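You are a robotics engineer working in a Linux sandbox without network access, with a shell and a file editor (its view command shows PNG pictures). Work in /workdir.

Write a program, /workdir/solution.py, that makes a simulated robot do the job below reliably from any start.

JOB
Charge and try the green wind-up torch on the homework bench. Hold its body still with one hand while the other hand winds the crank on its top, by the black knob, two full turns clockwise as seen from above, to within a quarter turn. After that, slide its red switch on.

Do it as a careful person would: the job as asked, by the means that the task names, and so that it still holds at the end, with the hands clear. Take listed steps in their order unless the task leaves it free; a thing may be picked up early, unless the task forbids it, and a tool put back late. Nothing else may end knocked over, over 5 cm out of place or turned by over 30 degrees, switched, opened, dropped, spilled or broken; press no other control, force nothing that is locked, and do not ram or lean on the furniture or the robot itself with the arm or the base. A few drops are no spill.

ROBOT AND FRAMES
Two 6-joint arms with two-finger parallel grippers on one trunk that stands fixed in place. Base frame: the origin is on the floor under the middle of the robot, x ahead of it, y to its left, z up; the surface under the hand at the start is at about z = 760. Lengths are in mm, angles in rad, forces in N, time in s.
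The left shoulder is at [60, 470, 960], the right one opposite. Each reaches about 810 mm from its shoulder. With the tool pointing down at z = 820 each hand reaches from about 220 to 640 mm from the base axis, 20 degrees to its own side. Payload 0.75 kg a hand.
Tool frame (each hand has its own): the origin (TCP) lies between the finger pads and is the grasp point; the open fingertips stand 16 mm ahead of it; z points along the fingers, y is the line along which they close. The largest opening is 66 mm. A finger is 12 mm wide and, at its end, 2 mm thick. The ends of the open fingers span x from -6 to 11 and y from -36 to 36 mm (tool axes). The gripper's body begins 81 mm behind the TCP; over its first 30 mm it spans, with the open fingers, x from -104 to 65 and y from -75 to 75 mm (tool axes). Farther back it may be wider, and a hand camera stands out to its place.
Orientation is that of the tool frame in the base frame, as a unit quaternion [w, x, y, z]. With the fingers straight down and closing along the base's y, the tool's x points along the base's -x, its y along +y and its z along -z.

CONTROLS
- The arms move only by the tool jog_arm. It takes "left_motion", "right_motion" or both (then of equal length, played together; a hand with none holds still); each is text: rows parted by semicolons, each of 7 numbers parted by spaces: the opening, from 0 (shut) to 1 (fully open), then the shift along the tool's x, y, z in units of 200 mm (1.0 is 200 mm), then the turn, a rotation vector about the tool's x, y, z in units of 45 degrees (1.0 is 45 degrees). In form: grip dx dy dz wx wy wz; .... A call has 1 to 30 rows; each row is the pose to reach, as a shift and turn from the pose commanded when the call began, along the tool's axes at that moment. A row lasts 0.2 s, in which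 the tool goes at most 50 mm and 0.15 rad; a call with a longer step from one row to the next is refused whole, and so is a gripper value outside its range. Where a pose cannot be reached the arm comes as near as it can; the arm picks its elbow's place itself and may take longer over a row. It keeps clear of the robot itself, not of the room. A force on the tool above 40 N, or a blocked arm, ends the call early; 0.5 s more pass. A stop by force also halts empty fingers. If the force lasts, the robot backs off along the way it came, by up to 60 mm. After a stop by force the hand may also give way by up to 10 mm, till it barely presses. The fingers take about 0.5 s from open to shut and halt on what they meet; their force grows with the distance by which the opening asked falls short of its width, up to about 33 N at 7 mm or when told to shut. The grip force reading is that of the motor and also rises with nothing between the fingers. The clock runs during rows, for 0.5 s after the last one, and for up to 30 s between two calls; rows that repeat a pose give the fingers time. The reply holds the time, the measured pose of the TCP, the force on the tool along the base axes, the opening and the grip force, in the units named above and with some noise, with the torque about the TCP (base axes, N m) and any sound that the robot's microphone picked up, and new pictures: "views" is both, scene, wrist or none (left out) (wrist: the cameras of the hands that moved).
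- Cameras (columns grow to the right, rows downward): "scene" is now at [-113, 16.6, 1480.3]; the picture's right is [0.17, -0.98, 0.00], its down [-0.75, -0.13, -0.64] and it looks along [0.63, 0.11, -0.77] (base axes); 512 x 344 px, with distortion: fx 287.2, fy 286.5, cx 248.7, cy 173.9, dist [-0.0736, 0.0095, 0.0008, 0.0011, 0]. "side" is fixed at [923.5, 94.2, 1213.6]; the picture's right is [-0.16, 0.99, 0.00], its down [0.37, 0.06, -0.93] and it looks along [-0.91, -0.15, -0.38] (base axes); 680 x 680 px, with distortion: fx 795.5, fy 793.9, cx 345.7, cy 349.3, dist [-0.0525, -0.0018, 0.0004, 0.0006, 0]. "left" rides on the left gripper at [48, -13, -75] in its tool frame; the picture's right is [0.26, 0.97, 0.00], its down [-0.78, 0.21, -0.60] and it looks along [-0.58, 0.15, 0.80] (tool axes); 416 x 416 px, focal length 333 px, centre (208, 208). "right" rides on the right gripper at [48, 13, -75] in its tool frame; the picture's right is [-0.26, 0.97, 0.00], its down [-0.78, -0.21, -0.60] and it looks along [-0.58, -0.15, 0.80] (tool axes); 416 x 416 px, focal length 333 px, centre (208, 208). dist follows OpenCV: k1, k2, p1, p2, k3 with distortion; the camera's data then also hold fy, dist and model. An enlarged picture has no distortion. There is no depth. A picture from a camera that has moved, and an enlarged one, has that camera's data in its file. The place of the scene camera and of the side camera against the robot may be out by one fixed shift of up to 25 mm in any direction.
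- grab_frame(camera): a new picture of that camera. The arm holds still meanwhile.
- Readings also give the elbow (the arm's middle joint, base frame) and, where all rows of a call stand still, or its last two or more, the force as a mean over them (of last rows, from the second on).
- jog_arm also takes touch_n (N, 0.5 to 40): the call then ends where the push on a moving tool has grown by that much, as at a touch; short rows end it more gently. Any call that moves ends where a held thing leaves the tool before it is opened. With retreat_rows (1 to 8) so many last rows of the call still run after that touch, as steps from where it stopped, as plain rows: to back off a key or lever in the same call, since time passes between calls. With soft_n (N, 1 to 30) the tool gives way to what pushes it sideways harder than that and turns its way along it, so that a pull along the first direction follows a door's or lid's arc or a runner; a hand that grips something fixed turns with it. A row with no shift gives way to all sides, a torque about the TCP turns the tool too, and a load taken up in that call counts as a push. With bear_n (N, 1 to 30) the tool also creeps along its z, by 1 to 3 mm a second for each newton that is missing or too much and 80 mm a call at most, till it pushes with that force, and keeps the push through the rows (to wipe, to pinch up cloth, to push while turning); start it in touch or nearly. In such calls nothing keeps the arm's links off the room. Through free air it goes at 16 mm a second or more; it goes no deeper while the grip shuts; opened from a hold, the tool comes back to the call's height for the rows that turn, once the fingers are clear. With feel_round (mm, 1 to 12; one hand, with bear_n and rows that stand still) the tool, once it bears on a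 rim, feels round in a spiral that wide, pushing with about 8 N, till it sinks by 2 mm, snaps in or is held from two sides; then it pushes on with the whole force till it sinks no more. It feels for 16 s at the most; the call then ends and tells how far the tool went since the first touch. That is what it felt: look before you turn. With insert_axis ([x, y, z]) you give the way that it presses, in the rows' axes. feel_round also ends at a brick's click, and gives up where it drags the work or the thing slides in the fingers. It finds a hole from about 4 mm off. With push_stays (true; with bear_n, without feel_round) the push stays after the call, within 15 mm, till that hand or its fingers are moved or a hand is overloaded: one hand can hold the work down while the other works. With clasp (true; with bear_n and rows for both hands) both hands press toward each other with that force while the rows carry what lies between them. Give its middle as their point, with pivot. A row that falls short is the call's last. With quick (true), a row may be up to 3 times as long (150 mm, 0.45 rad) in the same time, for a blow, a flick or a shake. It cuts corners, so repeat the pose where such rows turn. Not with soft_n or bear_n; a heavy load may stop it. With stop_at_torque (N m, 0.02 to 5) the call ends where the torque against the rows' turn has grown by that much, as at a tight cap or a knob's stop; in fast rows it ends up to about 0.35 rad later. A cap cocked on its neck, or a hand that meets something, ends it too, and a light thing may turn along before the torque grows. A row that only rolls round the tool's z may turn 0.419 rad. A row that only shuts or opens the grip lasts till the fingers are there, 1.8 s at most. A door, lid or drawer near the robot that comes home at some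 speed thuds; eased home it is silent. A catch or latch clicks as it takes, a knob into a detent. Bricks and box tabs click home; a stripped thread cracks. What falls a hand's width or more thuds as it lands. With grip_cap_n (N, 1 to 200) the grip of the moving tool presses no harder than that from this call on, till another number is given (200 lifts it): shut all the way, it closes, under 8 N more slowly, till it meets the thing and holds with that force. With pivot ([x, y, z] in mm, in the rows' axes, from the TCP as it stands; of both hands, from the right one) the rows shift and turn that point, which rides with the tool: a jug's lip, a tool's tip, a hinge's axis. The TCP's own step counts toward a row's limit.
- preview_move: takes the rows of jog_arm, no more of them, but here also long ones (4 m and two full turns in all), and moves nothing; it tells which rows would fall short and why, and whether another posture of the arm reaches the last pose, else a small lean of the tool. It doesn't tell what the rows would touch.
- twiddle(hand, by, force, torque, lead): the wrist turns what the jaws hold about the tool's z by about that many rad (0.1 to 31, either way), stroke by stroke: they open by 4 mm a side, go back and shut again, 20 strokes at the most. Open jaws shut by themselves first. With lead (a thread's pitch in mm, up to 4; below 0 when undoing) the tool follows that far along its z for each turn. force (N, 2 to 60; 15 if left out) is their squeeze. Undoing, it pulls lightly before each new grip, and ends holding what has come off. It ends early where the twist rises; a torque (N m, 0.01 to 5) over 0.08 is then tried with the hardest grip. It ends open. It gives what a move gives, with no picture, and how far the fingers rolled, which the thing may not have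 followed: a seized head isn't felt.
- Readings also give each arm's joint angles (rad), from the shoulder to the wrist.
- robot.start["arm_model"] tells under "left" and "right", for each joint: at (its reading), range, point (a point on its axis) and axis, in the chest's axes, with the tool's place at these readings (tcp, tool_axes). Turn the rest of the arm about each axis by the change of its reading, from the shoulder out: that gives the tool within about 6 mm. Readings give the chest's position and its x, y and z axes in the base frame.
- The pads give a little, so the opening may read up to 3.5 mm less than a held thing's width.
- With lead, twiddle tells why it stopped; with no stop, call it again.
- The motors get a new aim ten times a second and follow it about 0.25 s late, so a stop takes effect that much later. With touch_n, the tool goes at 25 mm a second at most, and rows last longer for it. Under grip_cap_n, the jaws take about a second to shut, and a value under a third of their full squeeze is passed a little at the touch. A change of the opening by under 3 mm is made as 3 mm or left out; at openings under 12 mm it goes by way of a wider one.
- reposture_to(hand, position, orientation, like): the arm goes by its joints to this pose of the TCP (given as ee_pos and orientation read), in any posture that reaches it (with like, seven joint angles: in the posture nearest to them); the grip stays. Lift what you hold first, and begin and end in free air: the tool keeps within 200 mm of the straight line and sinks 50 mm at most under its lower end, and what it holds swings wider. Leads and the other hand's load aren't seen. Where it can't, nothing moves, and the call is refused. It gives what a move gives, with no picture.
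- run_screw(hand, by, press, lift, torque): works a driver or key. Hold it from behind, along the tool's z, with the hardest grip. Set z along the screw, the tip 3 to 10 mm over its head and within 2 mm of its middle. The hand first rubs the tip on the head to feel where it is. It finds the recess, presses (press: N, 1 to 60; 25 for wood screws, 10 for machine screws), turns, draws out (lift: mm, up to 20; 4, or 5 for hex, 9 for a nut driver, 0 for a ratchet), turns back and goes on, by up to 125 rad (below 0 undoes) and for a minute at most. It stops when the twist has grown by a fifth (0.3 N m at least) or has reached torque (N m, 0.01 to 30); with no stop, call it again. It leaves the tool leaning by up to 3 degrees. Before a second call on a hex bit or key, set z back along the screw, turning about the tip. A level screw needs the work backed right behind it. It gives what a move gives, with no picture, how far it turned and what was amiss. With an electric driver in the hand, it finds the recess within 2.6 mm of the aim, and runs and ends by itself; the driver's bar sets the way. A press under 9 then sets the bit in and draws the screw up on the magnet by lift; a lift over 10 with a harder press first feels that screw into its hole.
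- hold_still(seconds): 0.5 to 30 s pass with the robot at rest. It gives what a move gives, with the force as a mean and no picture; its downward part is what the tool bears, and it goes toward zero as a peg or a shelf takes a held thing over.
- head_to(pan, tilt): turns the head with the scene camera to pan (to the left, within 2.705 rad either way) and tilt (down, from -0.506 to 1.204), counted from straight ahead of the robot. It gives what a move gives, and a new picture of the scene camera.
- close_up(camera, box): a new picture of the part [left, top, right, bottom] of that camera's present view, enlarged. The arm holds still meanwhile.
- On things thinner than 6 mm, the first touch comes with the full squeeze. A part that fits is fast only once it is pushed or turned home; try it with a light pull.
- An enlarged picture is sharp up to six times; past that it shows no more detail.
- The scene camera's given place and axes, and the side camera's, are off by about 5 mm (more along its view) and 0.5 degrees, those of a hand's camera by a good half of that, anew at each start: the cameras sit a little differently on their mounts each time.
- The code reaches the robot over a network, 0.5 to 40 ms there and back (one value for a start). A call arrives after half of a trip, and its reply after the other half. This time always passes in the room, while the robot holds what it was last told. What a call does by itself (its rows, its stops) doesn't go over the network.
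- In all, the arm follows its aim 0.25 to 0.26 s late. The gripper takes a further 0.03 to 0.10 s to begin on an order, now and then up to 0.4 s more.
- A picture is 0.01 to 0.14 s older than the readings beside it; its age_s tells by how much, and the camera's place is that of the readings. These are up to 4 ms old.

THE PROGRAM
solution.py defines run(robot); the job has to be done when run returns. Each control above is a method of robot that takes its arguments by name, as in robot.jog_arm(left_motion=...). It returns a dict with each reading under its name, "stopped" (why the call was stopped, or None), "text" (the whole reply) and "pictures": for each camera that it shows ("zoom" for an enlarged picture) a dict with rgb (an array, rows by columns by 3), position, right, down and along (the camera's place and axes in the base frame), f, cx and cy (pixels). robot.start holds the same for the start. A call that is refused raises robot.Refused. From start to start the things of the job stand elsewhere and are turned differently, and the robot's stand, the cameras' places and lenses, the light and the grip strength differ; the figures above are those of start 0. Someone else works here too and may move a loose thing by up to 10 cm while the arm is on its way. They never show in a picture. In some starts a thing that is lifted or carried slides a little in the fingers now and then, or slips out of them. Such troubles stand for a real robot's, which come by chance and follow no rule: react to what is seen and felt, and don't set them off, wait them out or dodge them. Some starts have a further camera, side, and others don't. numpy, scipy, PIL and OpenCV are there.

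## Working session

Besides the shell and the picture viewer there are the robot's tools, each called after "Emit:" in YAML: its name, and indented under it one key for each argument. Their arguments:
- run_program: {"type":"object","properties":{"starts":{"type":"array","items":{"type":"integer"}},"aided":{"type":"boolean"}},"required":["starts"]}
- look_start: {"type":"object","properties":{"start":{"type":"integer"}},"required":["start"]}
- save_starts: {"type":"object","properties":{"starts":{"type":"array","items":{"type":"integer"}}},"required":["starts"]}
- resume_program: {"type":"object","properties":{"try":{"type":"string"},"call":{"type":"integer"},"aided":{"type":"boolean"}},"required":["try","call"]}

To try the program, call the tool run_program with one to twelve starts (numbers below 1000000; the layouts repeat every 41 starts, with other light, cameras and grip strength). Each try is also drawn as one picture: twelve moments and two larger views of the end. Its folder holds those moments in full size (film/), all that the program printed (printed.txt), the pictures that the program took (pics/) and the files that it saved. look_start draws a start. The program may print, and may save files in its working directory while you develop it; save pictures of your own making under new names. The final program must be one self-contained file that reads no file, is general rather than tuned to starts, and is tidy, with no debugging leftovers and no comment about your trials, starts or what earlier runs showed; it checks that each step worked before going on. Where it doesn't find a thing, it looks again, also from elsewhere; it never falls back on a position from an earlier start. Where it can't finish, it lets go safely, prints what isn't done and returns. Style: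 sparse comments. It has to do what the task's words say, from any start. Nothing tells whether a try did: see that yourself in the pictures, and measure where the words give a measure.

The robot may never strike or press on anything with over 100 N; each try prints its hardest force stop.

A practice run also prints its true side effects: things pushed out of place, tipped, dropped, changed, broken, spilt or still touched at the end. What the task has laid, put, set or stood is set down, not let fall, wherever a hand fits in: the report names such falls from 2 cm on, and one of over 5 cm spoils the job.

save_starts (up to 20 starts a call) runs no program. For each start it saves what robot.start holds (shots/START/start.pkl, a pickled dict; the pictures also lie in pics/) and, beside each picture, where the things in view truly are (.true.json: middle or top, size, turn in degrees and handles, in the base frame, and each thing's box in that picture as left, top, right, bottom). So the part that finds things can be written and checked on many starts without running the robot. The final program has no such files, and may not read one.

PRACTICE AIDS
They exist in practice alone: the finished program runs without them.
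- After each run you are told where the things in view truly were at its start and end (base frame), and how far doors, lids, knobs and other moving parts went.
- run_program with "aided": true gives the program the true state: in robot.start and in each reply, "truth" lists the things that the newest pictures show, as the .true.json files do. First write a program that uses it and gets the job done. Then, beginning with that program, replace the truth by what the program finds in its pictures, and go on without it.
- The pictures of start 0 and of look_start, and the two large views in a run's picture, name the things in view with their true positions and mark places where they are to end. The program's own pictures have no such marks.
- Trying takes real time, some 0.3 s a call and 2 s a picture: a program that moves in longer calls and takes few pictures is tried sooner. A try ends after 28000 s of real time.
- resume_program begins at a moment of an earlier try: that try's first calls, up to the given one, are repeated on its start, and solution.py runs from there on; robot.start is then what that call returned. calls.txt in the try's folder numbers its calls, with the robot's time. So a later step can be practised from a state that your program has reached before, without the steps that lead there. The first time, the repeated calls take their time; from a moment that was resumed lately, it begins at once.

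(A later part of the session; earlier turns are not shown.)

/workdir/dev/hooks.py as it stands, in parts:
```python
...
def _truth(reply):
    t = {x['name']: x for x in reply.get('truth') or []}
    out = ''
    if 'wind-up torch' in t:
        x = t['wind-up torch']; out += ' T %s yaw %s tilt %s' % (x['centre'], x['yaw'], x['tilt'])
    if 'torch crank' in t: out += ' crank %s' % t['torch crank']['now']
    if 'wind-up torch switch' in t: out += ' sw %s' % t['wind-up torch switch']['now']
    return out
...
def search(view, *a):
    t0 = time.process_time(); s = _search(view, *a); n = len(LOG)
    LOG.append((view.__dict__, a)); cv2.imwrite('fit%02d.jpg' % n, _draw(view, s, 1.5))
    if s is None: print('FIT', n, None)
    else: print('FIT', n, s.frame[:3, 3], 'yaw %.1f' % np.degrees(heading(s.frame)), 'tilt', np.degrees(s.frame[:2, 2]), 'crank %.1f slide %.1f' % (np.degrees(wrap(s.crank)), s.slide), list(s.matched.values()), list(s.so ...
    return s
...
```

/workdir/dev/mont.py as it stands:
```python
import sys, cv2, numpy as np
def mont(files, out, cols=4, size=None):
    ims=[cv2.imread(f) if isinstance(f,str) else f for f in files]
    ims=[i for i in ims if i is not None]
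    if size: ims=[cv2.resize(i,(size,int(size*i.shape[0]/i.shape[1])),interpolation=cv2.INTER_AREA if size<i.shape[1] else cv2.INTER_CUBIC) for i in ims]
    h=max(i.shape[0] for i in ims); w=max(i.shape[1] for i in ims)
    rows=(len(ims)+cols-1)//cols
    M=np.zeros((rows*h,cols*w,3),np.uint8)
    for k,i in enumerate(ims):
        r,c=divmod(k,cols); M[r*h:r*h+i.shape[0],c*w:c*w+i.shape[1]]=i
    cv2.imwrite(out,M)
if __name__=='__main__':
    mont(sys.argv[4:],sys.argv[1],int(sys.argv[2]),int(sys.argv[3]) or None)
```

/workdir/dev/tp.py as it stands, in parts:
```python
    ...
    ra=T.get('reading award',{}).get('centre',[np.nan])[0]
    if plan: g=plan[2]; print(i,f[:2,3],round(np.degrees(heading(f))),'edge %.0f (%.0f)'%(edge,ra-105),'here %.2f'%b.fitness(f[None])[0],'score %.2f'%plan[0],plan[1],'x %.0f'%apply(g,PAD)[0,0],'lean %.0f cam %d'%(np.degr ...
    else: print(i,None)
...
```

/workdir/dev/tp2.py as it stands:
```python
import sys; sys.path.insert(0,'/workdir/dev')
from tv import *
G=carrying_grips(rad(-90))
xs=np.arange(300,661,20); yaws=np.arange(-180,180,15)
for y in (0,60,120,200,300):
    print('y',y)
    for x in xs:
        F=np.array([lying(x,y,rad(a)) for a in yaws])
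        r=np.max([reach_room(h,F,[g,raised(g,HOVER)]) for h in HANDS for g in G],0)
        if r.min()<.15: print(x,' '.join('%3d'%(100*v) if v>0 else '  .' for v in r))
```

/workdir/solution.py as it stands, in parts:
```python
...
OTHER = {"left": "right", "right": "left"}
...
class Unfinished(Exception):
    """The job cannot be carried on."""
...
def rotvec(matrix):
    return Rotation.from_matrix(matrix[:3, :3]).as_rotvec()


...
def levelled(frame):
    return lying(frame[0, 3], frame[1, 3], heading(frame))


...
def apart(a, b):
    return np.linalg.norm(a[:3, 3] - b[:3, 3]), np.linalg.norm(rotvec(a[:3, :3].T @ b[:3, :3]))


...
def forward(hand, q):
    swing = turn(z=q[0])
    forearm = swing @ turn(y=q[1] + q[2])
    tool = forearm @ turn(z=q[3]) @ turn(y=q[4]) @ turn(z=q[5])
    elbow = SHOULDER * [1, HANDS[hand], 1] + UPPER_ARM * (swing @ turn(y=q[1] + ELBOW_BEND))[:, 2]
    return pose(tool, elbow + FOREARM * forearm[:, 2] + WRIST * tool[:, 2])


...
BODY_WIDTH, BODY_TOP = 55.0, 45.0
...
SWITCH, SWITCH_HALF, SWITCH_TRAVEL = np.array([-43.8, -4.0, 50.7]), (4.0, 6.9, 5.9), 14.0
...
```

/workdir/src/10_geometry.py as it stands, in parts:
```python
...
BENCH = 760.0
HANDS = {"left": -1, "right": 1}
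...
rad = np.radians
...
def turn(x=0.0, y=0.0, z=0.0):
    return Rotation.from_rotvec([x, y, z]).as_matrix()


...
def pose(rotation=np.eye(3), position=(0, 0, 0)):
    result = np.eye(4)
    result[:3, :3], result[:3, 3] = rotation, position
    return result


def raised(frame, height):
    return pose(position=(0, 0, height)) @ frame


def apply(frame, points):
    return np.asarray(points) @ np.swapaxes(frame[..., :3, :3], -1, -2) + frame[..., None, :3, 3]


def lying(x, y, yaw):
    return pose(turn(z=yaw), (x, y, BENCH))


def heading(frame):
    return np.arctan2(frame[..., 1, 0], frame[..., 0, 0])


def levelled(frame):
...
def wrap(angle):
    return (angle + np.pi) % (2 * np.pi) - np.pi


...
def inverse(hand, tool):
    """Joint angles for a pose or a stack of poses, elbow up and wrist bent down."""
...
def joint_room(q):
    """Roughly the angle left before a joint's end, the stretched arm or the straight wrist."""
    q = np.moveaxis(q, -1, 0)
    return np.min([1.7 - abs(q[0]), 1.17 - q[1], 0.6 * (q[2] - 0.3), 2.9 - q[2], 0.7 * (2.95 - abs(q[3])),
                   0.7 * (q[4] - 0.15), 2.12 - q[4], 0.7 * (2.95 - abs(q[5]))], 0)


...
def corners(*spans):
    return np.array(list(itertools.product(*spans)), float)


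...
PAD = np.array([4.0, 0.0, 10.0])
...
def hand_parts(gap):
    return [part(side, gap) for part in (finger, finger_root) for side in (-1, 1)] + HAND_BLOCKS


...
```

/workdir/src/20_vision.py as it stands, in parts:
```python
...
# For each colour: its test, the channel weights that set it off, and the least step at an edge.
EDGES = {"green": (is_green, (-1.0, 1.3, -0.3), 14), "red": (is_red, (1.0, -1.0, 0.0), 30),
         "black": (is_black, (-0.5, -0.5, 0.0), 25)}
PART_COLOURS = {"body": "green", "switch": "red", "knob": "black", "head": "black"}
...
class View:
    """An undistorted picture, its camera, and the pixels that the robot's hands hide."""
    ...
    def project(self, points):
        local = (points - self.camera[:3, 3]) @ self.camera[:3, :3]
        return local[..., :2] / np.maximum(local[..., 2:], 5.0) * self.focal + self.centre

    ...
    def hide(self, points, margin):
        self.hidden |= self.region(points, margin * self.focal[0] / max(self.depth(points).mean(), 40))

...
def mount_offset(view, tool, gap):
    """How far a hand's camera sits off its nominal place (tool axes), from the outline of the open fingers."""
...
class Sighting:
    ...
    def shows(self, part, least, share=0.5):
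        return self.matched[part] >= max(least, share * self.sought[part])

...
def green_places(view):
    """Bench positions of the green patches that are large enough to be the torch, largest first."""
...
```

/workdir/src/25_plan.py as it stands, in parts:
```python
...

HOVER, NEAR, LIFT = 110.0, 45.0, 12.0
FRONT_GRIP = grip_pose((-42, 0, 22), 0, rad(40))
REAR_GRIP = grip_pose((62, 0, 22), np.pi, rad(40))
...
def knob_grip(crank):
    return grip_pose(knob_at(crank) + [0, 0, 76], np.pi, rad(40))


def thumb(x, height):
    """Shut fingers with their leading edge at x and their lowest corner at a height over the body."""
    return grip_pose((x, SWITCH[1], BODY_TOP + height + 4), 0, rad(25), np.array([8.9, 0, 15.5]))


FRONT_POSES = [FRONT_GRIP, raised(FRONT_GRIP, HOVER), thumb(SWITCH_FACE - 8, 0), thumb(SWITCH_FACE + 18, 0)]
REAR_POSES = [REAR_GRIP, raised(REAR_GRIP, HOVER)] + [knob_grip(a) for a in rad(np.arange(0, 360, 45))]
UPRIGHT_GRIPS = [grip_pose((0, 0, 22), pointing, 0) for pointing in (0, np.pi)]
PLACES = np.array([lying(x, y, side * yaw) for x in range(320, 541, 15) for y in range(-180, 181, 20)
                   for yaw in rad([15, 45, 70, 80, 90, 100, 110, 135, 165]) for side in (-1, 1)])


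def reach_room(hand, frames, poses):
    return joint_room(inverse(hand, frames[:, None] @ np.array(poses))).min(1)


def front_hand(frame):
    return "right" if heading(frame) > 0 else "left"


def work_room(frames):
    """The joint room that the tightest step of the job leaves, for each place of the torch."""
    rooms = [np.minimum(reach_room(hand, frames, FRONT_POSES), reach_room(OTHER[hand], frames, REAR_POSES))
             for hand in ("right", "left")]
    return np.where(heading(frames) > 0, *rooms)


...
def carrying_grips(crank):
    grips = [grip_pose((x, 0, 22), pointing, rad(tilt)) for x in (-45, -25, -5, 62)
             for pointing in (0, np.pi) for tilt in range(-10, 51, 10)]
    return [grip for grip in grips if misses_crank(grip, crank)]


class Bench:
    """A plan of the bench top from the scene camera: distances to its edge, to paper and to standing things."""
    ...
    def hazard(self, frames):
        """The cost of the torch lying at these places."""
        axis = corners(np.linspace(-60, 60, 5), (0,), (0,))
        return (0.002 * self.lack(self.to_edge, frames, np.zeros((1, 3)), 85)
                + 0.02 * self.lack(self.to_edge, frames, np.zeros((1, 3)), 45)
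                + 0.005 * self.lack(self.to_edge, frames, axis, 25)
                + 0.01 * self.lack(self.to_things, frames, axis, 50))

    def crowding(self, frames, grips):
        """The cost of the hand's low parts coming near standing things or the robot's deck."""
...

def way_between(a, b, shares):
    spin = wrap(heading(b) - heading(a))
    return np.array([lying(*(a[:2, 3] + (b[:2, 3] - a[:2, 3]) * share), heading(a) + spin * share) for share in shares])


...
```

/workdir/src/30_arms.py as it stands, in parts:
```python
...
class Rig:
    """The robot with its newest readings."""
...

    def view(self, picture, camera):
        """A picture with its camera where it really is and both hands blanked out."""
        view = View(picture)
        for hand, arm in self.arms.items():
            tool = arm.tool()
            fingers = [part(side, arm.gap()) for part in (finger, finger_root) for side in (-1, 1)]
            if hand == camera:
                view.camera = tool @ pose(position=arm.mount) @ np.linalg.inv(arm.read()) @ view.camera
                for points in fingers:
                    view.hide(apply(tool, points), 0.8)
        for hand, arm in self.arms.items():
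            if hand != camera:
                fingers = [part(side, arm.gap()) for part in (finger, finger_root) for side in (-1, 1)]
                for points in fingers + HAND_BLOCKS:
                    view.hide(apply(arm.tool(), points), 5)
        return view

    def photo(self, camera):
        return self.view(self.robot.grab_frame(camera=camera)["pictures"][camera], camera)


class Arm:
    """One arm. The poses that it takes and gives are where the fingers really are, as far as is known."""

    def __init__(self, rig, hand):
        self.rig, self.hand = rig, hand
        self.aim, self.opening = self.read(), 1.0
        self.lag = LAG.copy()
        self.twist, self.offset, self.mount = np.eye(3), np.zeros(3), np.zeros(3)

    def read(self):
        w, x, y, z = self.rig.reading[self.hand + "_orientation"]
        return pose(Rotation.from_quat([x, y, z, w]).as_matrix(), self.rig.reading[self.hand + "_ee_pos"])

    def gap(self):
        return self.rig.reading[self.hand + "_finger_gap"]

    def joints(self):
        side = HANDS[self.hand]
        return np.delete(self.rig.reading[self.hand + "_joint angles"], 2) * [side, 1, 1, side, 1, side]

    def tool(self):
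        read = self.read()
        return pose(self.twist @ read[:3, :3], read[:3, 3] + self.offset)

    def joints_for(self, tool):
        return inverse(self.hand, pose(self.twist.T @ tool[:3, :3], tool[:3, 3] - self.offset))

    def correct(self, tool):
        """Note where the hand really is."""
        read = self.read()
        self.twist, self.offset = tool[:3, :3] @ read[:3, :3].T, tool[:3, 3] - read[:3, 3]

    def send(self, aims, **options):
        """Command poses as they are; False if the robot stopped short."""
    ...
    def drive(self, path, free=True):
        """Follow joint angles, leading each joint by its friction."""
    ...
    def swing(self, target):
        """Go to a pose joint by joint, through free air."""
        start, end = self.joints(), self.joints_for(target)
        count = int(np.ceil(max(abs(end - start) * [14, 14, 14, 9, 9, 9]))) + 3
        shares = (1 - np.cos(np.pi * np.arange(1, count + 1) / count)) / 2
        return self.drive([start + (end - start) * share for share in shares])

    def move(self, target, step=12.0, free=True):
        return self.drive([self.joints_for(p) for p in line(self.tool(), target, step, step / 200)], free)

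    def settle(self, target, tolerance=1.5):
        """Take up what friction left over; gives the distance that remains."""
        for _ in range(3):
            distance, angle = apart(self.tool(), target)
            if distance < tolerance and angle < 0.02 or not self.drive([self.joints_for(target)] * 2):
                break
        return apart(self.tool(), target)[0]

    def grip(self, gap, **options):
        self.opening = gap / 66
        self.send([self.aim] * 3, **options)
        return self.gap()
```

```bash
cd /workdir && python3 - <<'E'
p='src/10_geometry.py'; s=open(p).read()
s=s.replace('''def lying(x, y, yaw):
    return pose(turn(z=yaw), (x, y, BENCH))
''','''def lying(x, y, yaw):
    """The frame, or a stack of frames, of something flat on the bench."""
    frame = np.tile(np.eye(4), np.broadcast(x, y, yaw).shape + (1, 1))
    frame[..., 0, 0] = frame[..., 1, 1] = np.cos(yaw)
    frame[..., 0, 1], frame[..., 1, 0] = -np.sin(yaw), np.sin(yaw)
    frame[..., 0, 3], frame[..., 1, 3], frame[..., 2, 3] = x, y, BENCH
    return frame
''')
open(p,'w').write(s)
p='src/25_plan.py'; s=open(p).read()
s=s.replace("HOVER, NEAR, LIFT = 110.0, 45.0, 12.0","HOVER, NEAR, LIFT = 100.0, 45.0, 12.0")
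s=s.replace('''FRONT_POSES = [FRONT_GRIP, raised(FRONT_GRIP, HOVER),''','''def vantage(grip):
    """A pose above a grip from which the hand's camera sees the torch between the fingers."""
    sight = grip[:3, :3] @ [44, 0, -85]
    back = sight[:2] * min(HOVER / sight[2], 110 / np.linalg.norm(sight[:2]))
    return pose(position=(*back, HOVER)) @ grip


FRONT_POSES = [FRONT_GRIP, vantage(FRONT_GRIP),''')
s=s.replace("REAR_POSES = [REAR_GRIP, raised(REAR_GRIP, HOVER)]","REAR_POSES = [REAR_GRIP, vantage(REAR_GRIP)]")
s=s.replace('''PLACES = np.array([lying(x, y, side * yaw) for x in range(320, 541, 15) for y in range(-180, 181, 20)
                   for yaw in rad([15, 45, 70, 80, 90, 100, 110, 135, 165]) for side in (-1, 1)])
''','''YAWS = rad([15, 45, 70, 80, 90, 100, 110, 135, 165])
PLACES = lying(*corners(range(320, 541, 15), range(-180, 181, 20), np.r_[YAWS, -YAWS]).T)
''')
s=s.replace("for tilt in range(-10, 51, 10)]","for tilt in range(-30, 51, 10)]")
a=s.index('def way_between'); s=s[:a]+'''def way_between(start, goals, shares):
    """Frames on the straight way from the start to a goal, or to each of a stack of goals."""
    x, y = (start[k, 3] + (goals[..., k, 3, None] - start[k, 3]) * shares for k in (0, 1))
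    return lying(x, y, heading(start) + wrap(heading(goals) - heading(start))[..., None] * shares)


def plan_carry(bench, torch, choices):
    """The best of some (hand, grip) choices with its goal, as (score, hand, grip, goal), or None.

    A goal is a good place for the job or, failing that, one where the torch can be gripped anew.
    """
    fitness = bench.fitness(PLACES)
    regrip = np.max([reach_room(hand, PLACES, [grip]) for hand in HANDS for grip in UPRIGHT_GRIPS], 0)
    worth = np.maximum(fitness, fitness.max() - 0.18 + np.minimum(regrip - 0.25, 0) - bench.hazard(PLACES))
    goals, worth = PLACES[worth > fitness.max() - 0.3], worth[worth > fitness.max() - 0.3]
    ways = way_between(torch, goals, np.linspace(0, 1, 7))
    worth -= bench.hazard(ways).mean(1) + 0.0001 * np.linalg.norm(goals[:, :3, 3] - torch[:3, 3], axis=1)
    worth -= 0.02 * abs(wrap(heading(goals) - heading(torch)))
    best = None
    for hand, grip in choices:
        most = min(reach_room(hand, torch[None], [grip, raised(grip, HOVER), vantage(grip)])[0], 0.15)
        if most < 0.01:
            continue
        angles = inverse(hand, ways @ grip)
        room = np.minimum(joint_room(angles).min(1), reach_room(hand, goals, [raised(grip, HOVER)]))
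        usable = (room > 0.005) & (abs(np.diff(angles, axis=1)).max((1, 2)) < 1.5)
        awkward = 0.0007 * abs(apply(grip, PAD)[0, 0]) + 0.15 * max(-grip[2, 0], 0)
        score = np.where(usable, worth + np.minimum(room, most) - awkward, -np.inf)
        picks = np.argsort(-score)[:60]
        score = score[picks] - bench.crowding(ways[picks], [grip]).max(1)
        if score.max() > (best[0] if best else -np.inf):
            best = score.max(), hand, grip, goals[picks[score.argmax()]]
    return best


'''
open(p,'w').write(s)
E
sed -i "s/\[g,raised(g,HOVER)\]/[g,raised(g,HOVER),vantage(g)]/" dev/tp2.py
sed -i "s/'lean %.0f cam %d'%(np.degrees(np.arcsin(g\[0,2\])),np.sign(g\[0,0\]))/'tilt %.0f cam %d'%(np.degrees(np.arcsin(g[2,0])),np.sign(g[0,0]))/" dev/tp.py
python3 dev/tp.py | awk '$0!~/score 0.3[3-9]/'; python3 dev/tp2.py
```

```text
38
5 [ 379. -461.] -40 edge 507 (22) here -0.35 score 0.02 right x -5 tilt 0 cam -1 [ 500. -100.] 110 fit -0.02 room 0.09 0.5s
16 [513. -25.] -36 edge 382 (375) here -0.29 score 0.29 left x -5 tilt -30 cam -1 [470. -20.] -80 fit 0.24 room 0.27 0.4s
23 [508. -29.] -102 edge 435 (nan) here -0.15 score 0.23 right x 62 tilt 20 cam -1 [500. -40.] -80 fit 0.16 room 0.20 0.3s
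24 [337. 132.] 54 edge 291 (275) here -0.22 score 0.32 left x -5 tilt 0 cam 1 [380. 120.] 90 fit 0.23 room 0.23 1.0s
29 [488. 254.] -32 edge 323 (325) here -0.39 score 0.32 left x -5 tilt 0 cam -1 [395. 100.] -90 fit 0.21 room 0.27 0.4s
31 [525. -27.] -12 edge 373 (375) here -0.35 score 0.26 left x -45 tilt -30 cam -1 [485. -40.] -80 fit 0.24 room 0.26 0.5s
38 [406. -10.] -88 edge 386 (375) here -0.33 score 0.24 left x -5 tilt 30 cam 1 [485.   0.] -90 fit 0.24 room 0.28 0.5s
39 [523. -66.] -178 edge 335 (325) here -0.23 score 0.23 right x 62 tilt -30 cam 1 [485.  40.] -100 fit 0.24 room 0.27 0.4s
y 0
420  37  43  28   9  22  35  43  40  39  39  40  41  35  41  40  39  39  40  43  35  22   9  28  43
440  34  42  25  11  15  30  40  40  38  38  38  38  32  38  38  38  38  40  40  30  15  11  25  42
460  32  39  22  12  15  31  39  37  37  36  39  37  29  37  39  36  37  37  39  31  15  12  22  39
560  15  29  29  24  29  26  10  23  24  26  25  25  11  25  25  26  24  23  10  26  29  24  29  29
580  11  25  26  26  24  21   2  17  21  21  19  21   7  21  19  21  21  17   2  21  24  26  26  25
600   6  22  20  22  22  15   .  11  20  14  17  17   2  17  17  14  20  11   .  15  22  22  20  22
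620   1  18  16  15  19   8   .   3  16   6  13  13   .  13  13   6  16   3   .   8  19  15  16  18
640   .  13  11   6  16   .   .   .  10   7   9   8   .   8   9   7  10   .   .   .  16   6  11  13
660   .   8   7   4   9   .   .   .   2   7   8   1   .   1   8   7   2   .   .   .   9   4   7   8
y 60
460  46  36  32  22  24  35  44  42  45  45  44  42  43  34  31  27  27  37  45  34  14  12  17  35
480  42  33  32  24  25  31  41  40  40  41  40  40  42  31  27  26  27  31  43  37  16   7  14  36
500  41  29  29  25  27  26  36  40  38  37  38  41  39  27  23  25  25  26  38  40  18   9  14  37
520  38  25  25  26  26  25  31  36  39  36  37  37  36  23  22  21  19  22  33  40  20  12  15  34
560  32  16  22  16  19  16  18  32  30  31  31  32  29  14  16   8  17  11  21  34  27  18  19  30
580  28  12  17   9  18  10  11  26  32  27  27  31  25   9  13   .  12   4  14  30  31  21  22  32
600  24   6  12   0  13   2   1  20  26  27  26  26  20   2  10   .   9   .   5  24  31  25  25  31
620  20   .  11   .   9   .   .  14  25  23  23  23  16   .   4   .   2   .   .  17  25  27  26  26
640  16   .   5   .   2   .   .   6  20  16  17  21  11   .   .   .   .   .   .  10  23  23  24  23
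660  11   .   .   .   .   .   .   .  14  15   9  17   6   .   .   .   .   .   .   2  19  16  17  21
y 120
520  40  41  29  15  16  27  39  43  42  44  44  42  43  39  28  17  15  28  41  40  29   8   8  29
540  42  37  24   5  10  20  33  40  39  38  39  40  41  35  22   7   8  21  35  43  30  10   9  26
560  41  33  18   3   9  11  27  38  39  36  37  39  37  31  17   4   4  12  29  40  31  14  11  23
580  36  29  12   1   5   .  20  33  34  37  38  36  36  27  10   .   .   .  22  36  32  17  14  22
600  36  25   5   .   .   .  12  28  34  32  33  30  32  22   2   .   .   .  14  31  32  20  17  24
620  31  20   .   .   .   .   2  21  29  27  26  30  30  17   .   .   .   .   5  25  34  24  20  27
640  29  15   .   .   .   .   .  14  27  28  25  27  26  11   .   .   .   .   .  18  29  28  23  29
660  25   9   .   .   .   .   .   6  22  21  24  21  21   5   .   .   .   .   .  10  25  27  25  27
y 200
580  35  44  34  21   9  16  29  40  41  40  41  41  41  41  33  20   9  15  30  42  38  20   7  11
600  34  41  30  14   .   3  21  34  40  37  37  38  41  39  28  13   .   3  23  37  42  20  10  13
620  32  38  24   4   .   .  13  28  37  37  37  38  35  35  22   3   .   .  14  31  38  22  13  16
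640  29  33  18   .   .   .   1  21  33  31  34  33  32  30  16   .   .   .   3  24  36  25  17  18
660  32  29  12   .   .   .   .  14  28  32  27  27  32  25   9   .   .   .   .  17  32  29  20  22
y 300
620  19  37  43  31  16  10  20  32  41  41  41  42  40  41  41  29  17  10  20  34  44  35  12   7
640  17  40  38  25   6   .  10  26  37  40  38  37  37  39  36  23   6   .  10  27  40  37  15  10
660  19  39  33  18   .   .   .  18  32  35  38  37  37  35  30  16   .   .   .  20  34  37  18  13
```

```bash
cd /workdir && python3 - <<'E'
p='src/30_arms.py'; s=open(p).read()
a=s.index('    def view(self'); b=s.index('class Arm:')
s=s[:a]+'''    def view(self, picture, camera):
        """A picture with its camera where it really is and the hands blanked out."""
        view = View(picture)
        if camera in self.arms:
            arm = self.arms[camera]
            view.camera = arm.tool() @ pose(position=arm.mount) @ np.linalg.inv(arm.read()) @ view.camera
        for hand, arm in self.arms.items():
            parts = hand_parts(arm.gap())
            for points in parts[:4] if hand == camera else parts:
                view.hide(apply(arm.tool(), points), 0.8 if hand == camera else 4)
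        return view

    def photo(self, camera):
        return self.view(self.robot.grab_frame(camera=camera)["pictures"][camera], camera)

    def scene(self, pan, tilt):
        self.reading = self.robot.head_to(pan=pan, tilt=tilt)
        return self.view(self.reading["pictures"]["scene"], "scene")

    def zoom(self, scene, place):
        half = np.array([60, 40])
        middle = np.clip(scene.project(place), half, np.array(scene.hidden.shape[::-1]) - half)
        box = [int(value) for value in np.r_[middle - half, middle + half]]
        return self.view(self.robot.close_up(camera="scene", box=box)["pictures"]["zoom"], "scene")


'''+s[b:]
s=s.replace('''    def grip(self, gap, **options):
        self.opening = gap / 66
        self.send([self.aim] * 3, **options)
        return self.gap()
''','''    def grip(self, gap, force=200):
        self.opening = gap / 66
        self.send([self.aim] * 3, grip_cap_n=force)
        return self.gap()

    def brace(self, depth):
        """Bear down a little, with every joint midway in its friction so that it resists both ways."""
        self.send([raised(forward(self.hand, self.joints() - self.lag.mean(0)), -depth)] * 2)

    def rise(self, height):
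        """Go straight up until the fingers are at least so high over the bench."""
        lacking = BENCH + height - self.tool()[2, 3]
        if lacking > 5:
            self.move(raised(self.tool(), lacking), 15)

    def park(self):
        place = pose(turn(y=np.pi), (300, -380 * HANDS[self.hand], 1080))
        if apart(self.tool(), place)[0] > 40:
            self.rise(130)
            self.swing(place)
''')
open(p,'w').write(s)

p='src/20_vision.py'; s=open(p).read()
s=s.replace('''EDGES = {"green": (is_green, (-1.0, 1.3, -0.3), 14), "red": (is_red, (1.0, -1.0, 0.0), 30),
         "black": (is_black, (-0.5, -0.5, 0.0), 25)}''','''EDGES = {"green": (is_green, (-1.0, 1.3, -0.3), 14), "red": (is_red, (1.0, -1.0, 0.0), 30),
         "black": (is_black, (-0.5, -0.5, 0.0), 25)}''')
open(p,'w').write(s)
E
cat > src/40_job.py <<'E'
# ---------------------------------------------------------------- the job

ALL_YAWS, ALL_CRANKS = rad(np.arange(0, 360, 10)), rad(np.arange(0, 360, 4))
HEAD_POSES = [(0.0, 0.85), (-0.5, 0.8), (0.5, 0.8), (0.0, 0.6), (0.0, 1.05), (-1.0, 0.85), (1.0, 0.85)]
WINDING = rad(720)
KNOB_SQUEEZE = 12


class Job:
    def __init__(self, robot):
        self.rig = Rig(robot)
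        self.arms = self.rig.arms
        self.to_do = ["hold the torch and wind its crank two turns", "slide the switch on"]
        self.scene = self.bench = self.torch = self.crank = self.slide = None
        self.holder = None

    def do(self):
        self.prepare()
        front, rear = self.take_hold()
        self.wind(front, rear)
        self.to_do.pop(0)
        self.switch_on(front, rear)
        self.to_do.pop(0)

    def prepare(self):
        for hand, arm in self.arms.items():
            offset = mount_offset(View(self.rig.robot.start["pictures"][hand]), arm.read(), arm.gap())
            arm.park()
            if offset is None:
                offset = mount_offset(View(self.rig.robot.grab_frame(camera=hand)["pictures"][hand]), arm.read(), arm.gap())
            if offset is not None:
                arm.mount = offset

    # ---- looking

    def survey(self):
        """Find the torch and map the bench with the head camera, the hands out of the way."""
        for arm in self.arms.values():
            arm.park()
        for pan, tilt in HEAD_POSES:
            self.scene = self.rig.scene(pan, tilt)
            for place in green_places(self.scene)[:3]:
                seen = search(self.rig.zoom(self.scene, place), place, 45, ALL_YAWS, ALL_CRANKS, 0, (1, 0.3))
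                if seen:
                    self.torch, self.crank, self.slide = levelled(seen.frame), seen.crank, 0
                    self.bench = Bench(self.scene, seen)
                    return
        raise Unfinished("the torch is not in sight")

    def sight(self, arm, reach, slack):
        """Look for the torch with a hand's camera, and bring the hand's and the torch's place into agreement."""
        yaws = heading(self.torch) + rad(np.arange(-20, 21, 10))
        seen = search(self.rig.photo(arm.hand), self.torch[:3, 3], reach + 20, yaws, ALL_CRANKS, self.slide, slack)
        if seen is None or apart(levelled(seen.frame), self.torch)[0] > reach:
            return None
        if self.holder is None:
            self.torch = levelled(seen.frame)
        arm.correct(self.torch @ np.linalg.inv(seen.frame) @ arm.tool())
        if seen.shows("knob", 8):
            self.crank += wrap(seen.crank - self.crank)
        return seen

    def inspect(self, arm, grip):
        arm.rise(110)
        arm.swing(self.torch @ vantage(grip))
        return self.sight(arm, 45, (12, 3.5))

    # ---- gripping

    def descend(self, arm, grip):
        """Lower the open hand to a grip; False if the torch is no longer there or something is in the way."""
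        arm.move(self.torch @ raised(grip, HOVER - 20))
        arm.move(self.torch @ raised(grip, NEAR))
        if not self.sight(arm, 12, (4, 1.2)):
            return False
        arm.settle(self.torch @ raised(grip, NEAR), 2.5)
        return arm.move(self.torch @ grip, 8) and arm.settle(self.torch @ grip) < 6

    def grasp(self, arm, grip):
        if self.descend(arm, grip) and abs(arm.grip(0) - BODY_WIDTH + 1.5) < 4:
            return True
        self.release(arm)
        return False

    def release(self, arm):
        if arm.opening < 1:
            arm.grip(66)
        if self.holder is arm:
            self.holder = None
        arm.rise(110)

    def carry(self, arm, grip, goal):
        """Move the gripped torch just above the bench to a goal and set it down."""
        count = int(max(np.array(apart(self.torch, goal)) / [12, 0.06])) + 2
        way = way_between(self.torch, goal, np.arange(1, count + 1) / count)
        arm.move(self.torch @ raised(grip, LIFT), 6, free=False)
        for first in range(0, count, 10):
            done = arm.drive([arm.joints_for(frame @ raised(grip, LIFT)) for frame in way[first:first + 10]], free=False)
            if not done or arm.gap() < BODY_WIDTH - 10:
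                break
        self.torch = levelled(arm.tool() @ np.linalg.inv(grip))
        arm.move(self.torch @ raised(grip, -3), 4, free=False)
        self.release(arm)

    def take_hold(self):
        """Have one hand hold the front of the body, at a place where both hands can work."""
        lost = True
        for attempt in range(10):
            if lost:
                self.survey()
            surveyed, lost = self.torch if lost else None, True
            fitness = self.bench.fitness(self.torch[None])[0]
            good = fitness > self.bench.fitness(PLACES).max() - 0.08 - 0.02 * attempt
            if good and work_room(self.torch[None])[0] > 0.02:
                hand, grip, goal = front_hand(self.torch), FRONT_GRIP, None
            else:
                plan = plan_carry(self.bench, self.torch, itertools.product(HANDS, carrying_grips(self.crank)))
                if plan is None:
                    raise Unfinished("the torch lies out of reach")
                _, hand, grip, goal = plan
            arm, other = self.arms[hand], self.arms[OTHER[hand]]
            other.park()
            if not self.inspect(arm, grip):
                continue
            if surveyed is not None:
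                self.bench.origin += self.torch[:2, 3] - surveyed[:2, 3]
            if goal is not None:
                plan = plan_carry(self.bench, self.torch, [(hand, grip)])
                goal = plan and plan[3]
            if not self.grasp(arm, grip):
                continue
            self.holder = arm
            self.sight(arm, 12, (3, 1))
            if goal is None:
                arm.brace(10)
                return arm, other
            self.carry(arm, grip, goal)
            lost = False
        raise Unfinished("could not get hold of the torch")

    # ---- winding

    def wind(self, front, rear):
        seen = search(self.rig.zoom(self.scene, self.torch[:3, 3]), self.torch[:3, 3], 45,
                      heading(self.torch) + rad(np.arange(-10, 11, 10)), ALL_CRANKS, 0, (1, 0.3))
        if seen:
            self.torch = lying(*self.torch[:2, 3], heading(seen.frame))
        if not self.inspect(rear, knob_grip(self.crank)):
            raise Unfinished("lost sight of the crank")
        end = self.crank - WINDING
        if not self.descend(rear, knob_grip(self.crank)):
            raise Unfinished("no knob")
        rear.grip(0, KNOB_SQUEEZE)
        while self.crank > end + 0.01:
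            angles = np.linspace(self.crank, max(self.crank - rad(90), end), 13)[1:]
            rear.drive([rear.joints_for(self.torch @ knob_grip(a)) for a in angles], free=False)
            self.crank = angles[-1]
            PEEK(self, front, rear)
        self.release(rear)

    # ---- the switch

    def switch_on(self, front, rear):
        if not (self.inspect(rear, REAR_GRIP) and self.grasp(rear, REAR_GRIP)):
            raise Unfinished("no rear grip")
        self.holder = rear
        rear.brace(10)
        self.release(front)
        for beyond in (4, 10, 18):
            start = thumb(SWITCH_FACE - 7, 0)
            front.move(self.torch @ raised(start, 50))
            seen = self.sight(front, 15, (4, 1.2))
            if seen.slide > SWITCH_TRAVEL - 2:
                return
            front.grip(3)
            front.move(self.torch @ raised(start, 15), 8)
            front.settle(self.torch @ raised(start, 15))
            front.move(self.torch @ start, 4)
            PEEK(self, front, rear)
            front.move(self.torch @ thumb(SWITCH_FACE + SWITCH_TRAVEL + beyond, 0), 3, free=False)
            PEEK(self, front, rear)
            front.move(self.torch @ raised(start, 5), 8, free=False)
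            front.move(self.torch @ raised(start, 30))
            front.grip(66)

    def let_go(self):
        for arm in sorted(self.arms.values(), key=lambda arm: arm is self.holder):
            self.release(arm)
            arm.park()


def run(robot):
    job = Job(robot)
    try:
        job.do()
    except (Unfinished, robot.Refused) as reason:
        print(f"Not done: {'; '.join(job.to_do)} ({reason}).")
    job.let_go()
E
cat >> dev/hooks.py <<'E'
def PEEK(job, front, rear):
    r = job.rig.robot.grab_frame(camera='scene'); R = job.rig.reading
    print('    PEEK crank %.0f' % np.degrees(job.crank), 'rear err', apply(np.linalg.inv(job.torch), rear.tool()[:3, 3])[0] - knob_grip(job.crank)[:3, 3], 'front', apply(np.linalg.inv(job.torch), front.tool()[:3, 3])[0], R[front.hand + '_contact_force'], _truth(r))
    job.rig.robot.grab_frame(camera=(front if job.holder is rear else rear).hand)
for _name in ('survey', 'inspect', 'descend', 'grasp', 'release', 'carry', 'wind', 'switch_on', 'let_go', 'sight'):
    def _wrap(name, f):
        def g(self, *a, **k):
            if name != 'sight': print('>>', name, *[x.hand for x in a if isinstance(x, Arm)], *['%s/%.0f/%.0f' % (x[:3, 3], np.degrees(heading(x)), np.degrees(np.arcsin(x[2, 0]))) for x in a if isinstance(x, np.ndarray)])
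            r = f(self, *a, **k)
            if name == 'sight' and r: print('    corr', a[0].hand, a[0].offset, np.degrees(rotvec(a[0].twist)))
            return r
        return g
    if hasattr(Job, _name): setattr(Job, _name, _wrap(_name, getattr(Job, _name)))
E
cat > dev/mk.sh <<'E'
cd /workdir; cat src/*.py dev/hooks.py > solution.py && python3 -B -c "import solution"
E
sh dev/mk.sh
```

```text
(no output)
```

Emit:
run_program:
  starts: [1]
  aided: true

```text
start 1: the program ran to its end; ended at 59 s after 35 calls; force stops 0; side effects: none; picture: runs/010_start1/film.png
truly, at the start (base frame, mm): wind-up torch middle [436.0, 60.0, 782.0], turned 81.0 degrees; torch crank middle [465.0, 94.0, 823.0], turned to 0.0 degrees (shut 0.0, open 360.0); wind-up torch switch middle [433.0, 16.0, 811.0], slid to 0.0 (shut 0.0, open 14.0); battery tester key middle [555.0, 323.0, 779.0], slid to -0.0 (shut 0.0, open 2.0); reading award middle [380.0, -350.0, 760.0], its own corners [[310.0, -458.0, 760.0], [458.0, -452.0, 760.0], [450.0, -243.0, 760.0], [302.0, -248.0, 760.0]], 100% lying open; rubber stamp middle [565.0, -190.0, 794.0], turned -85.0 degrees; sums worksheet middle [630.0, 150.0, 760.0], its own corners [[525.0, 224.0, 760.0], [525.0, 76.0, 760.0], [735.0, 76.0, 760.0], [735.0, 224.0, 760.0]], 100% lying open; battery tester middle [575.0, 355.0, 775.0], turned -90.0 degrees
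truly, at the end (base frame, mm): wind-up torch middle [443.0, -32.0, 782.0], turned 84.0 degrees; torch crank middle [470.0, 4.0, 823.0], turned to 0.1 degrees (shut 0.0, open 360.0); wind-up torch switch middle [442.0, -75.0, 811.0], slid to 0.0 (shut 0.0, open 14.0); reading award middle [380.0, -350.0, 760.0], its own corners [[310.0, -458.0, 760.0], [458.0, -452.0, 760.0], [450.0, -243.0, 760.0], [302.0, -248.0, 760.0]], 100% lying open; battery tester key middle [555.0, 323.0, 779.0], slid to -0.0 (shut 0.0, open 2.0); calculator plus key middle [558.0, 478.0, 776.0], slid to -0.0 (shut 0.0, open 2.0); calculator equals key middle [557.0, 504.0, 776.0], slid to -0.0 (shut 0.0, open 2.0); battery tester middle [575.0, 355.0, 775.0], turned -90.0 degrees; calculator zero key middle [556.0, 530.0, 776.0], slid to -0.0 (shut 0.0, open 2.0); calculator minus key middle [584.0, 479.0, 776.0], slid to -0.0 (shut 0.0, open 2.0); calculator clear key middle [554.0, 556.0, 776.0], slid to -0.0 (shut 0.0, open 2.0); calculator three key middle [583.0, 505.0, 776.0], slid to -0.0 (shut 0.0, open 2.0); calculator two key middle [581.0, 531.0, 776.0], slid to -0.0 (shut 0.0, open 2.0); big pink eraser middle [565.0, -485.0, 769.0], turned -82.0 degrees; calculator times key middle [610.0, 481.0, 776.0], slid to -0.0 (shut 0.0, open 2.0); calculator one key middle [580.0, 557.0, 776.0], slid to -0.0 (shut 0.0, open 2.0)
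truly, parts that move: torch crank turns from 0 (shut) to 360 (open) degrees: 0 at the start, 0 to 0.1 on the way, 0.1 at the end; wind-up torch switch slides from 0 (shut) to 14 (open) mm: 0 at the start, 0 to 0 on the way, 0 at the end; battery tester key slides from 0 (shut) to 2 (open) mm: -0 at the start, -0 to -0 on the way, -0 at the end; calculator plus key slides from 0 (shut) to 2 (open) mm: -0 at the start, -0 to -0 on the way, -0 at the end; calculator equals key slides from 0 (shut) to 2 (open) mm: -0 at the start, -0 to -0 on the way, -0 at the end; calculator zero key slides from 0 (shut) to 2 (open) mm: -0 at the start, -0 to -0 on the way, -0 at the end; calculator minus key slides from 0 (shut) to 2 (open) mm: -0 at the start, -0 to -0 on the way, -0 at the end; calculator clear key slides from 0 (shut) to 2 (open) mm: -0 at the start, -0 to -0 on the way, -0 at the end
0] gap=66.0/0.1   T [443.0, -35.0, 782.0] yaw 83.0 tilt 0 crank 0.1 sw 0.0
  r t=36.3 rows=3 tool=[448.3 -84.2 785.2] lag=[ 2 -9 -6  3  6  0] F=[-6.0, -4.0, 5.6] gap=54.7/25.1   T [443.0, -35.0, 782.0] yaw 83.0 tilt 0 crank 0.1 sw -0.0
FIT 6 [456.8 -33.1 760.6] yaw 82.2 tilt [-0.   0.5] crank 0.0 slide 0.3 [49, 43, 0, 40] [51, 69, 0, 86] [ 0.1  0.1  0.2  0.1  0.3  0.1 20.   0.2] 0.1s
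    corr right [ 1.   7.5 -5. ] [-2.6  0.8  0.2]
  r t=37.3 rows=2 tool=[448.4 -82.4 784. ] lag=[ -5 -19   2   5   9   5] F=[-9.5, -9.0, 10.1] gap=54.7/25.6   T [443.0, -33.0, 782.0] yaw 83.0 tilt 0 crank 0.1 sw 0.0
>> wind right left
FIT 7 [430.6 -28.3 760.4] yaw 83.7 tilt [-0.2 -0. ] crank -91.4 slide -1.1 [63, 9, 18, 0] [71, 9, 18, 7] [0.3 0.7 0.9 0.3 0.3 0.3 0.6 0.4] 0.1s
>> inspect left [ 47.6 -35.   81.1]/-180/40
  l t=41.8 rows=19 tool=[499.2  32.8 939.8] lag=[ 4 -6  5 -1  5  7] F=[-13.5, 10.6, 0.0] gap=66.0/0.0   T [443.0, -32.0, 782.0] yaw 84.0 tilt 0 crank 0.1 sw -0.0
FIT 8 [434.  -29.3 741.2] yaw 84.0 tilt [4.9 4.4] crank -109.9 slide -4.4 [47, 10, 5, 9] [59, 11, 6, 15] [0.3 0.2 0.7 0.6 0.9 0.2 2.2 0.6] 0.1s
    corr left [  5.  -19.2  27.8] [ 4.4 -4.9 -0.2]
>> descend left [ 47.6 -35.   81.1]/-180/40
  l t=43.3 rows=4 tool=[493.6   7.  922.6] lag=[-4 -9 -9  3  1 -4] F=[3.7, -3.6, 4.7] gap=66.0/0.1   T [443.0, -32.0, 782.0] yaw 84.0 tilt 0 crank 0.1 sw 0.0
  l t=44.6 rows=4 tool=[494.7  11.3 885.2] lag=[-3 -7 -9  4  7 -5] F=[4.0, -2.6, 5.3] gap=66.0/0.0   T [443.0, -32.0, 782.0] yaw 84.0 tilt 0 crank 0.1 sw -0.0
FIT 9 None
Not done: hold the torch and wind its crank two turns; slide the switch on (no knob).
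>> let_go
>> release left
  l t=49.2 rows=20 tool=[ 300.5  382.7 1078.7] lag=[ 11  15  -4 -15  -5   9] F=[13.5, -4.2, 4.5] gap=66.0/0.1   T [443.0, -32.0, 782.0] yaw 84.0 tilt 0 crank 0.1 sw 0.0
>> release right
  r t=50.9 rows=3 tool=[447.4 -80.3 782.4] lag=[ -2 -14  -2   5   9   0] F=[1.3, -1.1, 4.9] gap=65.8/0.1   T [443.0, -32.0, 782.0] yaw 84.0 tilt 0 crank 0.1 sw 0.0
  r t=52.7 rows=6 tool=[446.6 -81.5 860.4] lag=[ -2  33   5  11   2 -10] F=[-0.6, -1.1, -9.2] gap=65.8/0.0   T [443.0, -32.0, 782.0] yaw 84.0 tilt 0 crank 0.1 sw 0.0
  r t=53.6 rows=2 tool=[445.8 -81.8 890.3] lag=[ -2  30   7  16   4 -15] F=[0.5, -0.9, -8.4] gap=65.8/0.2   T [443.0, -32.0, 782.0] yaw 84.0 tilt 0 crank 0.1 sw 0.0
  r t=58.7 rows=16 tool=[ 298.5 -382.5 1082.1] lag=[-15  15  -3  17  -3 -11] F=[12.0, 4.8, 5.1] gap=65.8/0.0   T [443.0, -32.0, 782.0] yaw 84.0 tilt 0 crank 0.1 sw 0.0
```

```bash
cd /workdir && head -48 runs/010_start1/printed.txt | cut -c1-200; python3 dev/mont.py dev/m.png 4 480 runs/010_start1/fit*.jpg
```

```text
  l t=2.8 rows=11 tool=[ 300.1  382.  1082.5] lag=[  9  15  -6 -11   3   9] F=[12.1, -5.9, 7.2] gap=66.0/0.1   T [436.0, 60.0, 782.0] yaw 81.0 tilt 0 crank 0.0 sw 0.0
  r t=5.9 rows=13 tool=[ 300.  -381.4 1081.7] lag=[-9 17 -6 14  5 -5] F=[11.8, 6.1, 8.0] gap=66.0/0.1   T [436.0, 60.0, 782.0] yaw 81.0 tilt 0 crank 0.0 sw 0.0
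>> survey
FIT 0 [422.7  65.7 761.5] yaw 81.2 tilt [-0.2 -0. ] crank -91.7 slide -1.1 [75, 17, 18, 17] [76, 17, 18, 26] [0.3 0.6 0.7 0.3 0.3 0.3 0.6 0.4] 0.3s
>> inspect right [-51.5  -0.   27.1]/0/40
  r t=12.9 rows=18 tool=[410.7  -7.  887.6] lag=[ -4 -12   4  -7  13   3] F=[-10.3, -13.0, 3.4] gap=66.0/0.1   T [436.0, 60.0, 782.0] yaw 81.0 tilt 0 crank 0.0 sw 0.0
FIT 1 [444.   61.6 766.6] yaw 81.0 tilt [ 0.1 -3.7] crank 0.0 slide 1.2 [52, 22, 0, 30] [52, 24, 0, 36] [ 0.1  0.1  0.5  0.4  0.7  0.1 20.   0.4] 0.1s
    corr right [-0.2  7.9 -2.5] [-3.7 -0.1 -0. ]
>> grasp right [-51.5  -0.   27.1]/0/40
>> descend right [-51.5  -0.   27.1]/0/40
  r t=14.2 rows=3 tool=[431.7  13.6 865.8] lag=[  3 -11   6  -9   9  10] F=[-12.1, -10.6, 3.5] gap=66.0/0.1   T [440.0, -35.0, 782.0] yaw 85.0 tilt 0 crank 0.1 sw 0.0
  r t=15.3 rows=3 tool=[435.2  12.7 835.5] lag=[  5 -16  -7  -5  10   9] F=[2.4, 2.8, 5.8] gap=65.8/0.1   T [441.0, -35.0, 783.0] yaw 84.0 tilt 1 crank 0.1 sw 0.0
FIT 2 [454.6  -6.1 763.7] yaw 83.9 tilt [0.1 1.7] crank -24.0 slide 0.0 [56, 0, 0, 0] [98, 45, 0, 0] [ 1.9  0.1  0.3  1.2  0.5  0.1 20.   8. ] 0.1s
>> release right
  r t=16.5 rows=3 tool=[436.4   8.9 859.6] lag=[ -2  35   4  14   6 -18] F=[0.9, 0.7, -9.2] gap=66.0/0.1   T [443.0, -35.0, 782.0] yaw 83.0 tilt 0 crank 0.1 sw 0.0
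>> survey
  r t=17.6 rows=3 tool=[437.3   6.9 888.6] lag=[ -4  32  10   6  -1 -10] F=[-0.5, 0.5, -8.7] gap=66.0/0.0   T [443.0, -35.0, 782.0] yaw 83.0 tilt 0 crank 0.1 sw 0.0
  r t=22.9 rows=18 tool=[ 298.3 -382.7 1084.2] lag=[-11  14  -6  16  -1 -11] F=[11.8, 4.9, 5.1] gap=66.0/0.0   T [443.0, -35.0, 782.0] yaw 83.0 tilt 0 crank 0.1 sw 0.0
FIT 3 [428.4 -30.5 762.9] yaw 83.6 tilt [-0.3 -0.2] crank -90.6 slide -0.8 [74, 16, 18, 6] [76, 16, 18, 26] [0.2 0.7 0.8 0.3 0.3 0.3 0.5 0.4] 0.3s
>> inspect right [-51.5  -0.   27.1]/0/40
  r t=29.4 rows=15 tool=[ 421.1 -103.2  885.9] lag=[ -6 -11   7   7  10 -13] F=[-9.9, -8.0, 3.6] gap=66.0/0.0   T [443.0, -35.0, 782.0] yaw 83.0 tilt 0 crank 0.1 sw 0.0
FIT 4 [455.5 -32.1 761.9] yaw 82.7 tilt [-0.7 -0.3] crank 0.0 slide 1.4 [51, 23, 0, 31] [51, 25, 0, 34] [ 0.3  0.1  0.5  0.4  0.6  0.1 20.   0.6] 0.1s
    corr right [ 1.3  8.5 -3.7] [-3.9  0.6  0. ]
>> grasp right [-51.5  -0.   27.1]/0/40
>> descend right [-51.5  -0.   27.1]/0/40
  r t=30.9 rows=4 tool=[447.5 -83.6 865.2] lag=[ -4 -11  13  22   5 -18] F=[-11.1, -8.7, 2.8] gap=66.0/0.1   T [443.0, -35.0, 782.0] yaw 83.0 tilt 0 crank 0.1 sw 0.0
  r t=32.0 rows=3 tool=[447.  -81.8 831.1] lag=[  0 -11  -8  -4   5   8] F=[4.1, 0.8, 5.5] gap=66.0/0.1   T [443.0, -35.0, 782.0] yaw 83.0 tilt 0 crank 0.1 sw 0.0
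FIT 5 [456.1 -32.7 759.6] yaw 82.3 tilt [-0.2  0.9] crank 0.0 slide 1.0 [80, 34, 0, 40] [83, 36, 0, 51] [ 0.1  0.1  0.2  0.2  0.3  0.1 20.   0.2] 0.1s
    corr right [ 1.5  7.4 -4. ] [-3.1  0.8  0. ]
  r t=33.9 rows=6 tool=[451.1 -83.1 789.6] lag=[  0 -13   9  -4   6   8] F=[-10.5, -8.7, 6.6] gap=66.0/0.0   T [443.0, -35.0, 782.0] yaw 83.0 tilt 0 crank 0.1 sw 0.0
  r t=34.8 rows=2 tool=[449.5 -83.9 786. ] lag=[ 0 -9 -9  3  4  1] F=[0.3, 0.7, 4.0] gap=66.0/0.1   T [443.0, -35.0, 782.0] yaw 83.0 tilt 0 crank 0.1 sw 0.0
  r t=36.3 rows=3 tool=[448.3 -84.2 785.2] lag=[ 2 -9 -6  3  6  0] F=[-6.0, -4.0, 5.6] gap=54.7/25.1   T [443.0, -35.0, 782.0] yaw 83.0 tilt 0 crank 0.1 sw -0.0
FIT 6 [456.8 -33.1 760.6] yaw 82.2 tilt [-0.   0.5] crank 0.0 slide 0.3 [49, 43, 0, 40] [51, 69, 0, 86] [ 0.1  0.1  0.2  0.1  0.3  0.1 20.   0.2] 0.1s
    corr right [ 1.   7.5 -5. ] [-2.6  0.8  0.2]
  r t=37.3 rows=2 tool=[448.4 -82.4 784. ] lag=[ -5 -19   2   5   9   5] F=[-9.5, -9.0, 10.1] gap=54.7/25.6   T [443.0, -33.0, 782.0] yaw 83.0 tilt 0 crank 0.1 sw 0.0
>> wind right left
FIT 7 [430.6 -28.3 760.4] yaw 83.7 tilt [-0.2 -0. ] crank -91.4 slide -1.1 [63, 9, 18, 0] [71, 9, 18, 7] [0.3 0.7 0.9 0.3 0.3 0.3 0.6 0.4] 0.1s
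>> inspect left [ 47.6 -35.   81.1]/-180/40
  l t=41.8 rows=19 tool=[499.2  32.8 939.8] lag=[ 4 -6  5 -1  5  7] F=[-13.5, 10.6, 0.0] gap=66.0/0.0   T [443.0, -32.0, 782.0] yaw 84.0 tilt 0 crank 0.1 sw -0.0
FIT 8 [434.  -29.3 741.2] yaw 84.0 tilt [4.9 4.4] crank -109.9 slide -4.4 [47, 10, 5, 9] [59, 11, 6, 15] [0.3 0.2 0.7 0.6 0.9 0.2 2.2 0.6] 0.1s
    corr left [  5.  -19.2  27.8] [ 4.4 -4.9 -0.2]
>> descend left [ 47.6 -35.   81.1]/-180/40
  l t=43.3 rows=4 tool=[493.6   7.  922.6] lag=[-4 -9 -9  3  1 -4] F=[3.7, -3.6, 4.7] gap=66.0/0.1   T [443.0, -32.0, 782.0] yaw 84.0 tilt 0 crank 0.1 sw 0.0
  l t=44.6 rows=4 tool=[494.7  11.3 885.2] lag=[-3 -7 -9  4  7 -5] F=[4.0, -2.6, 5.3] gap=66.0/0.0   T [443.0, -32.0, 782.0] yaw 84.0 tilt 0 crank 0.1 sw -0.0
FIT 9 None
Not done: hold the torch and wind its crank two turns; slide the switch on (no knob).
>> let_go
>> release left
```

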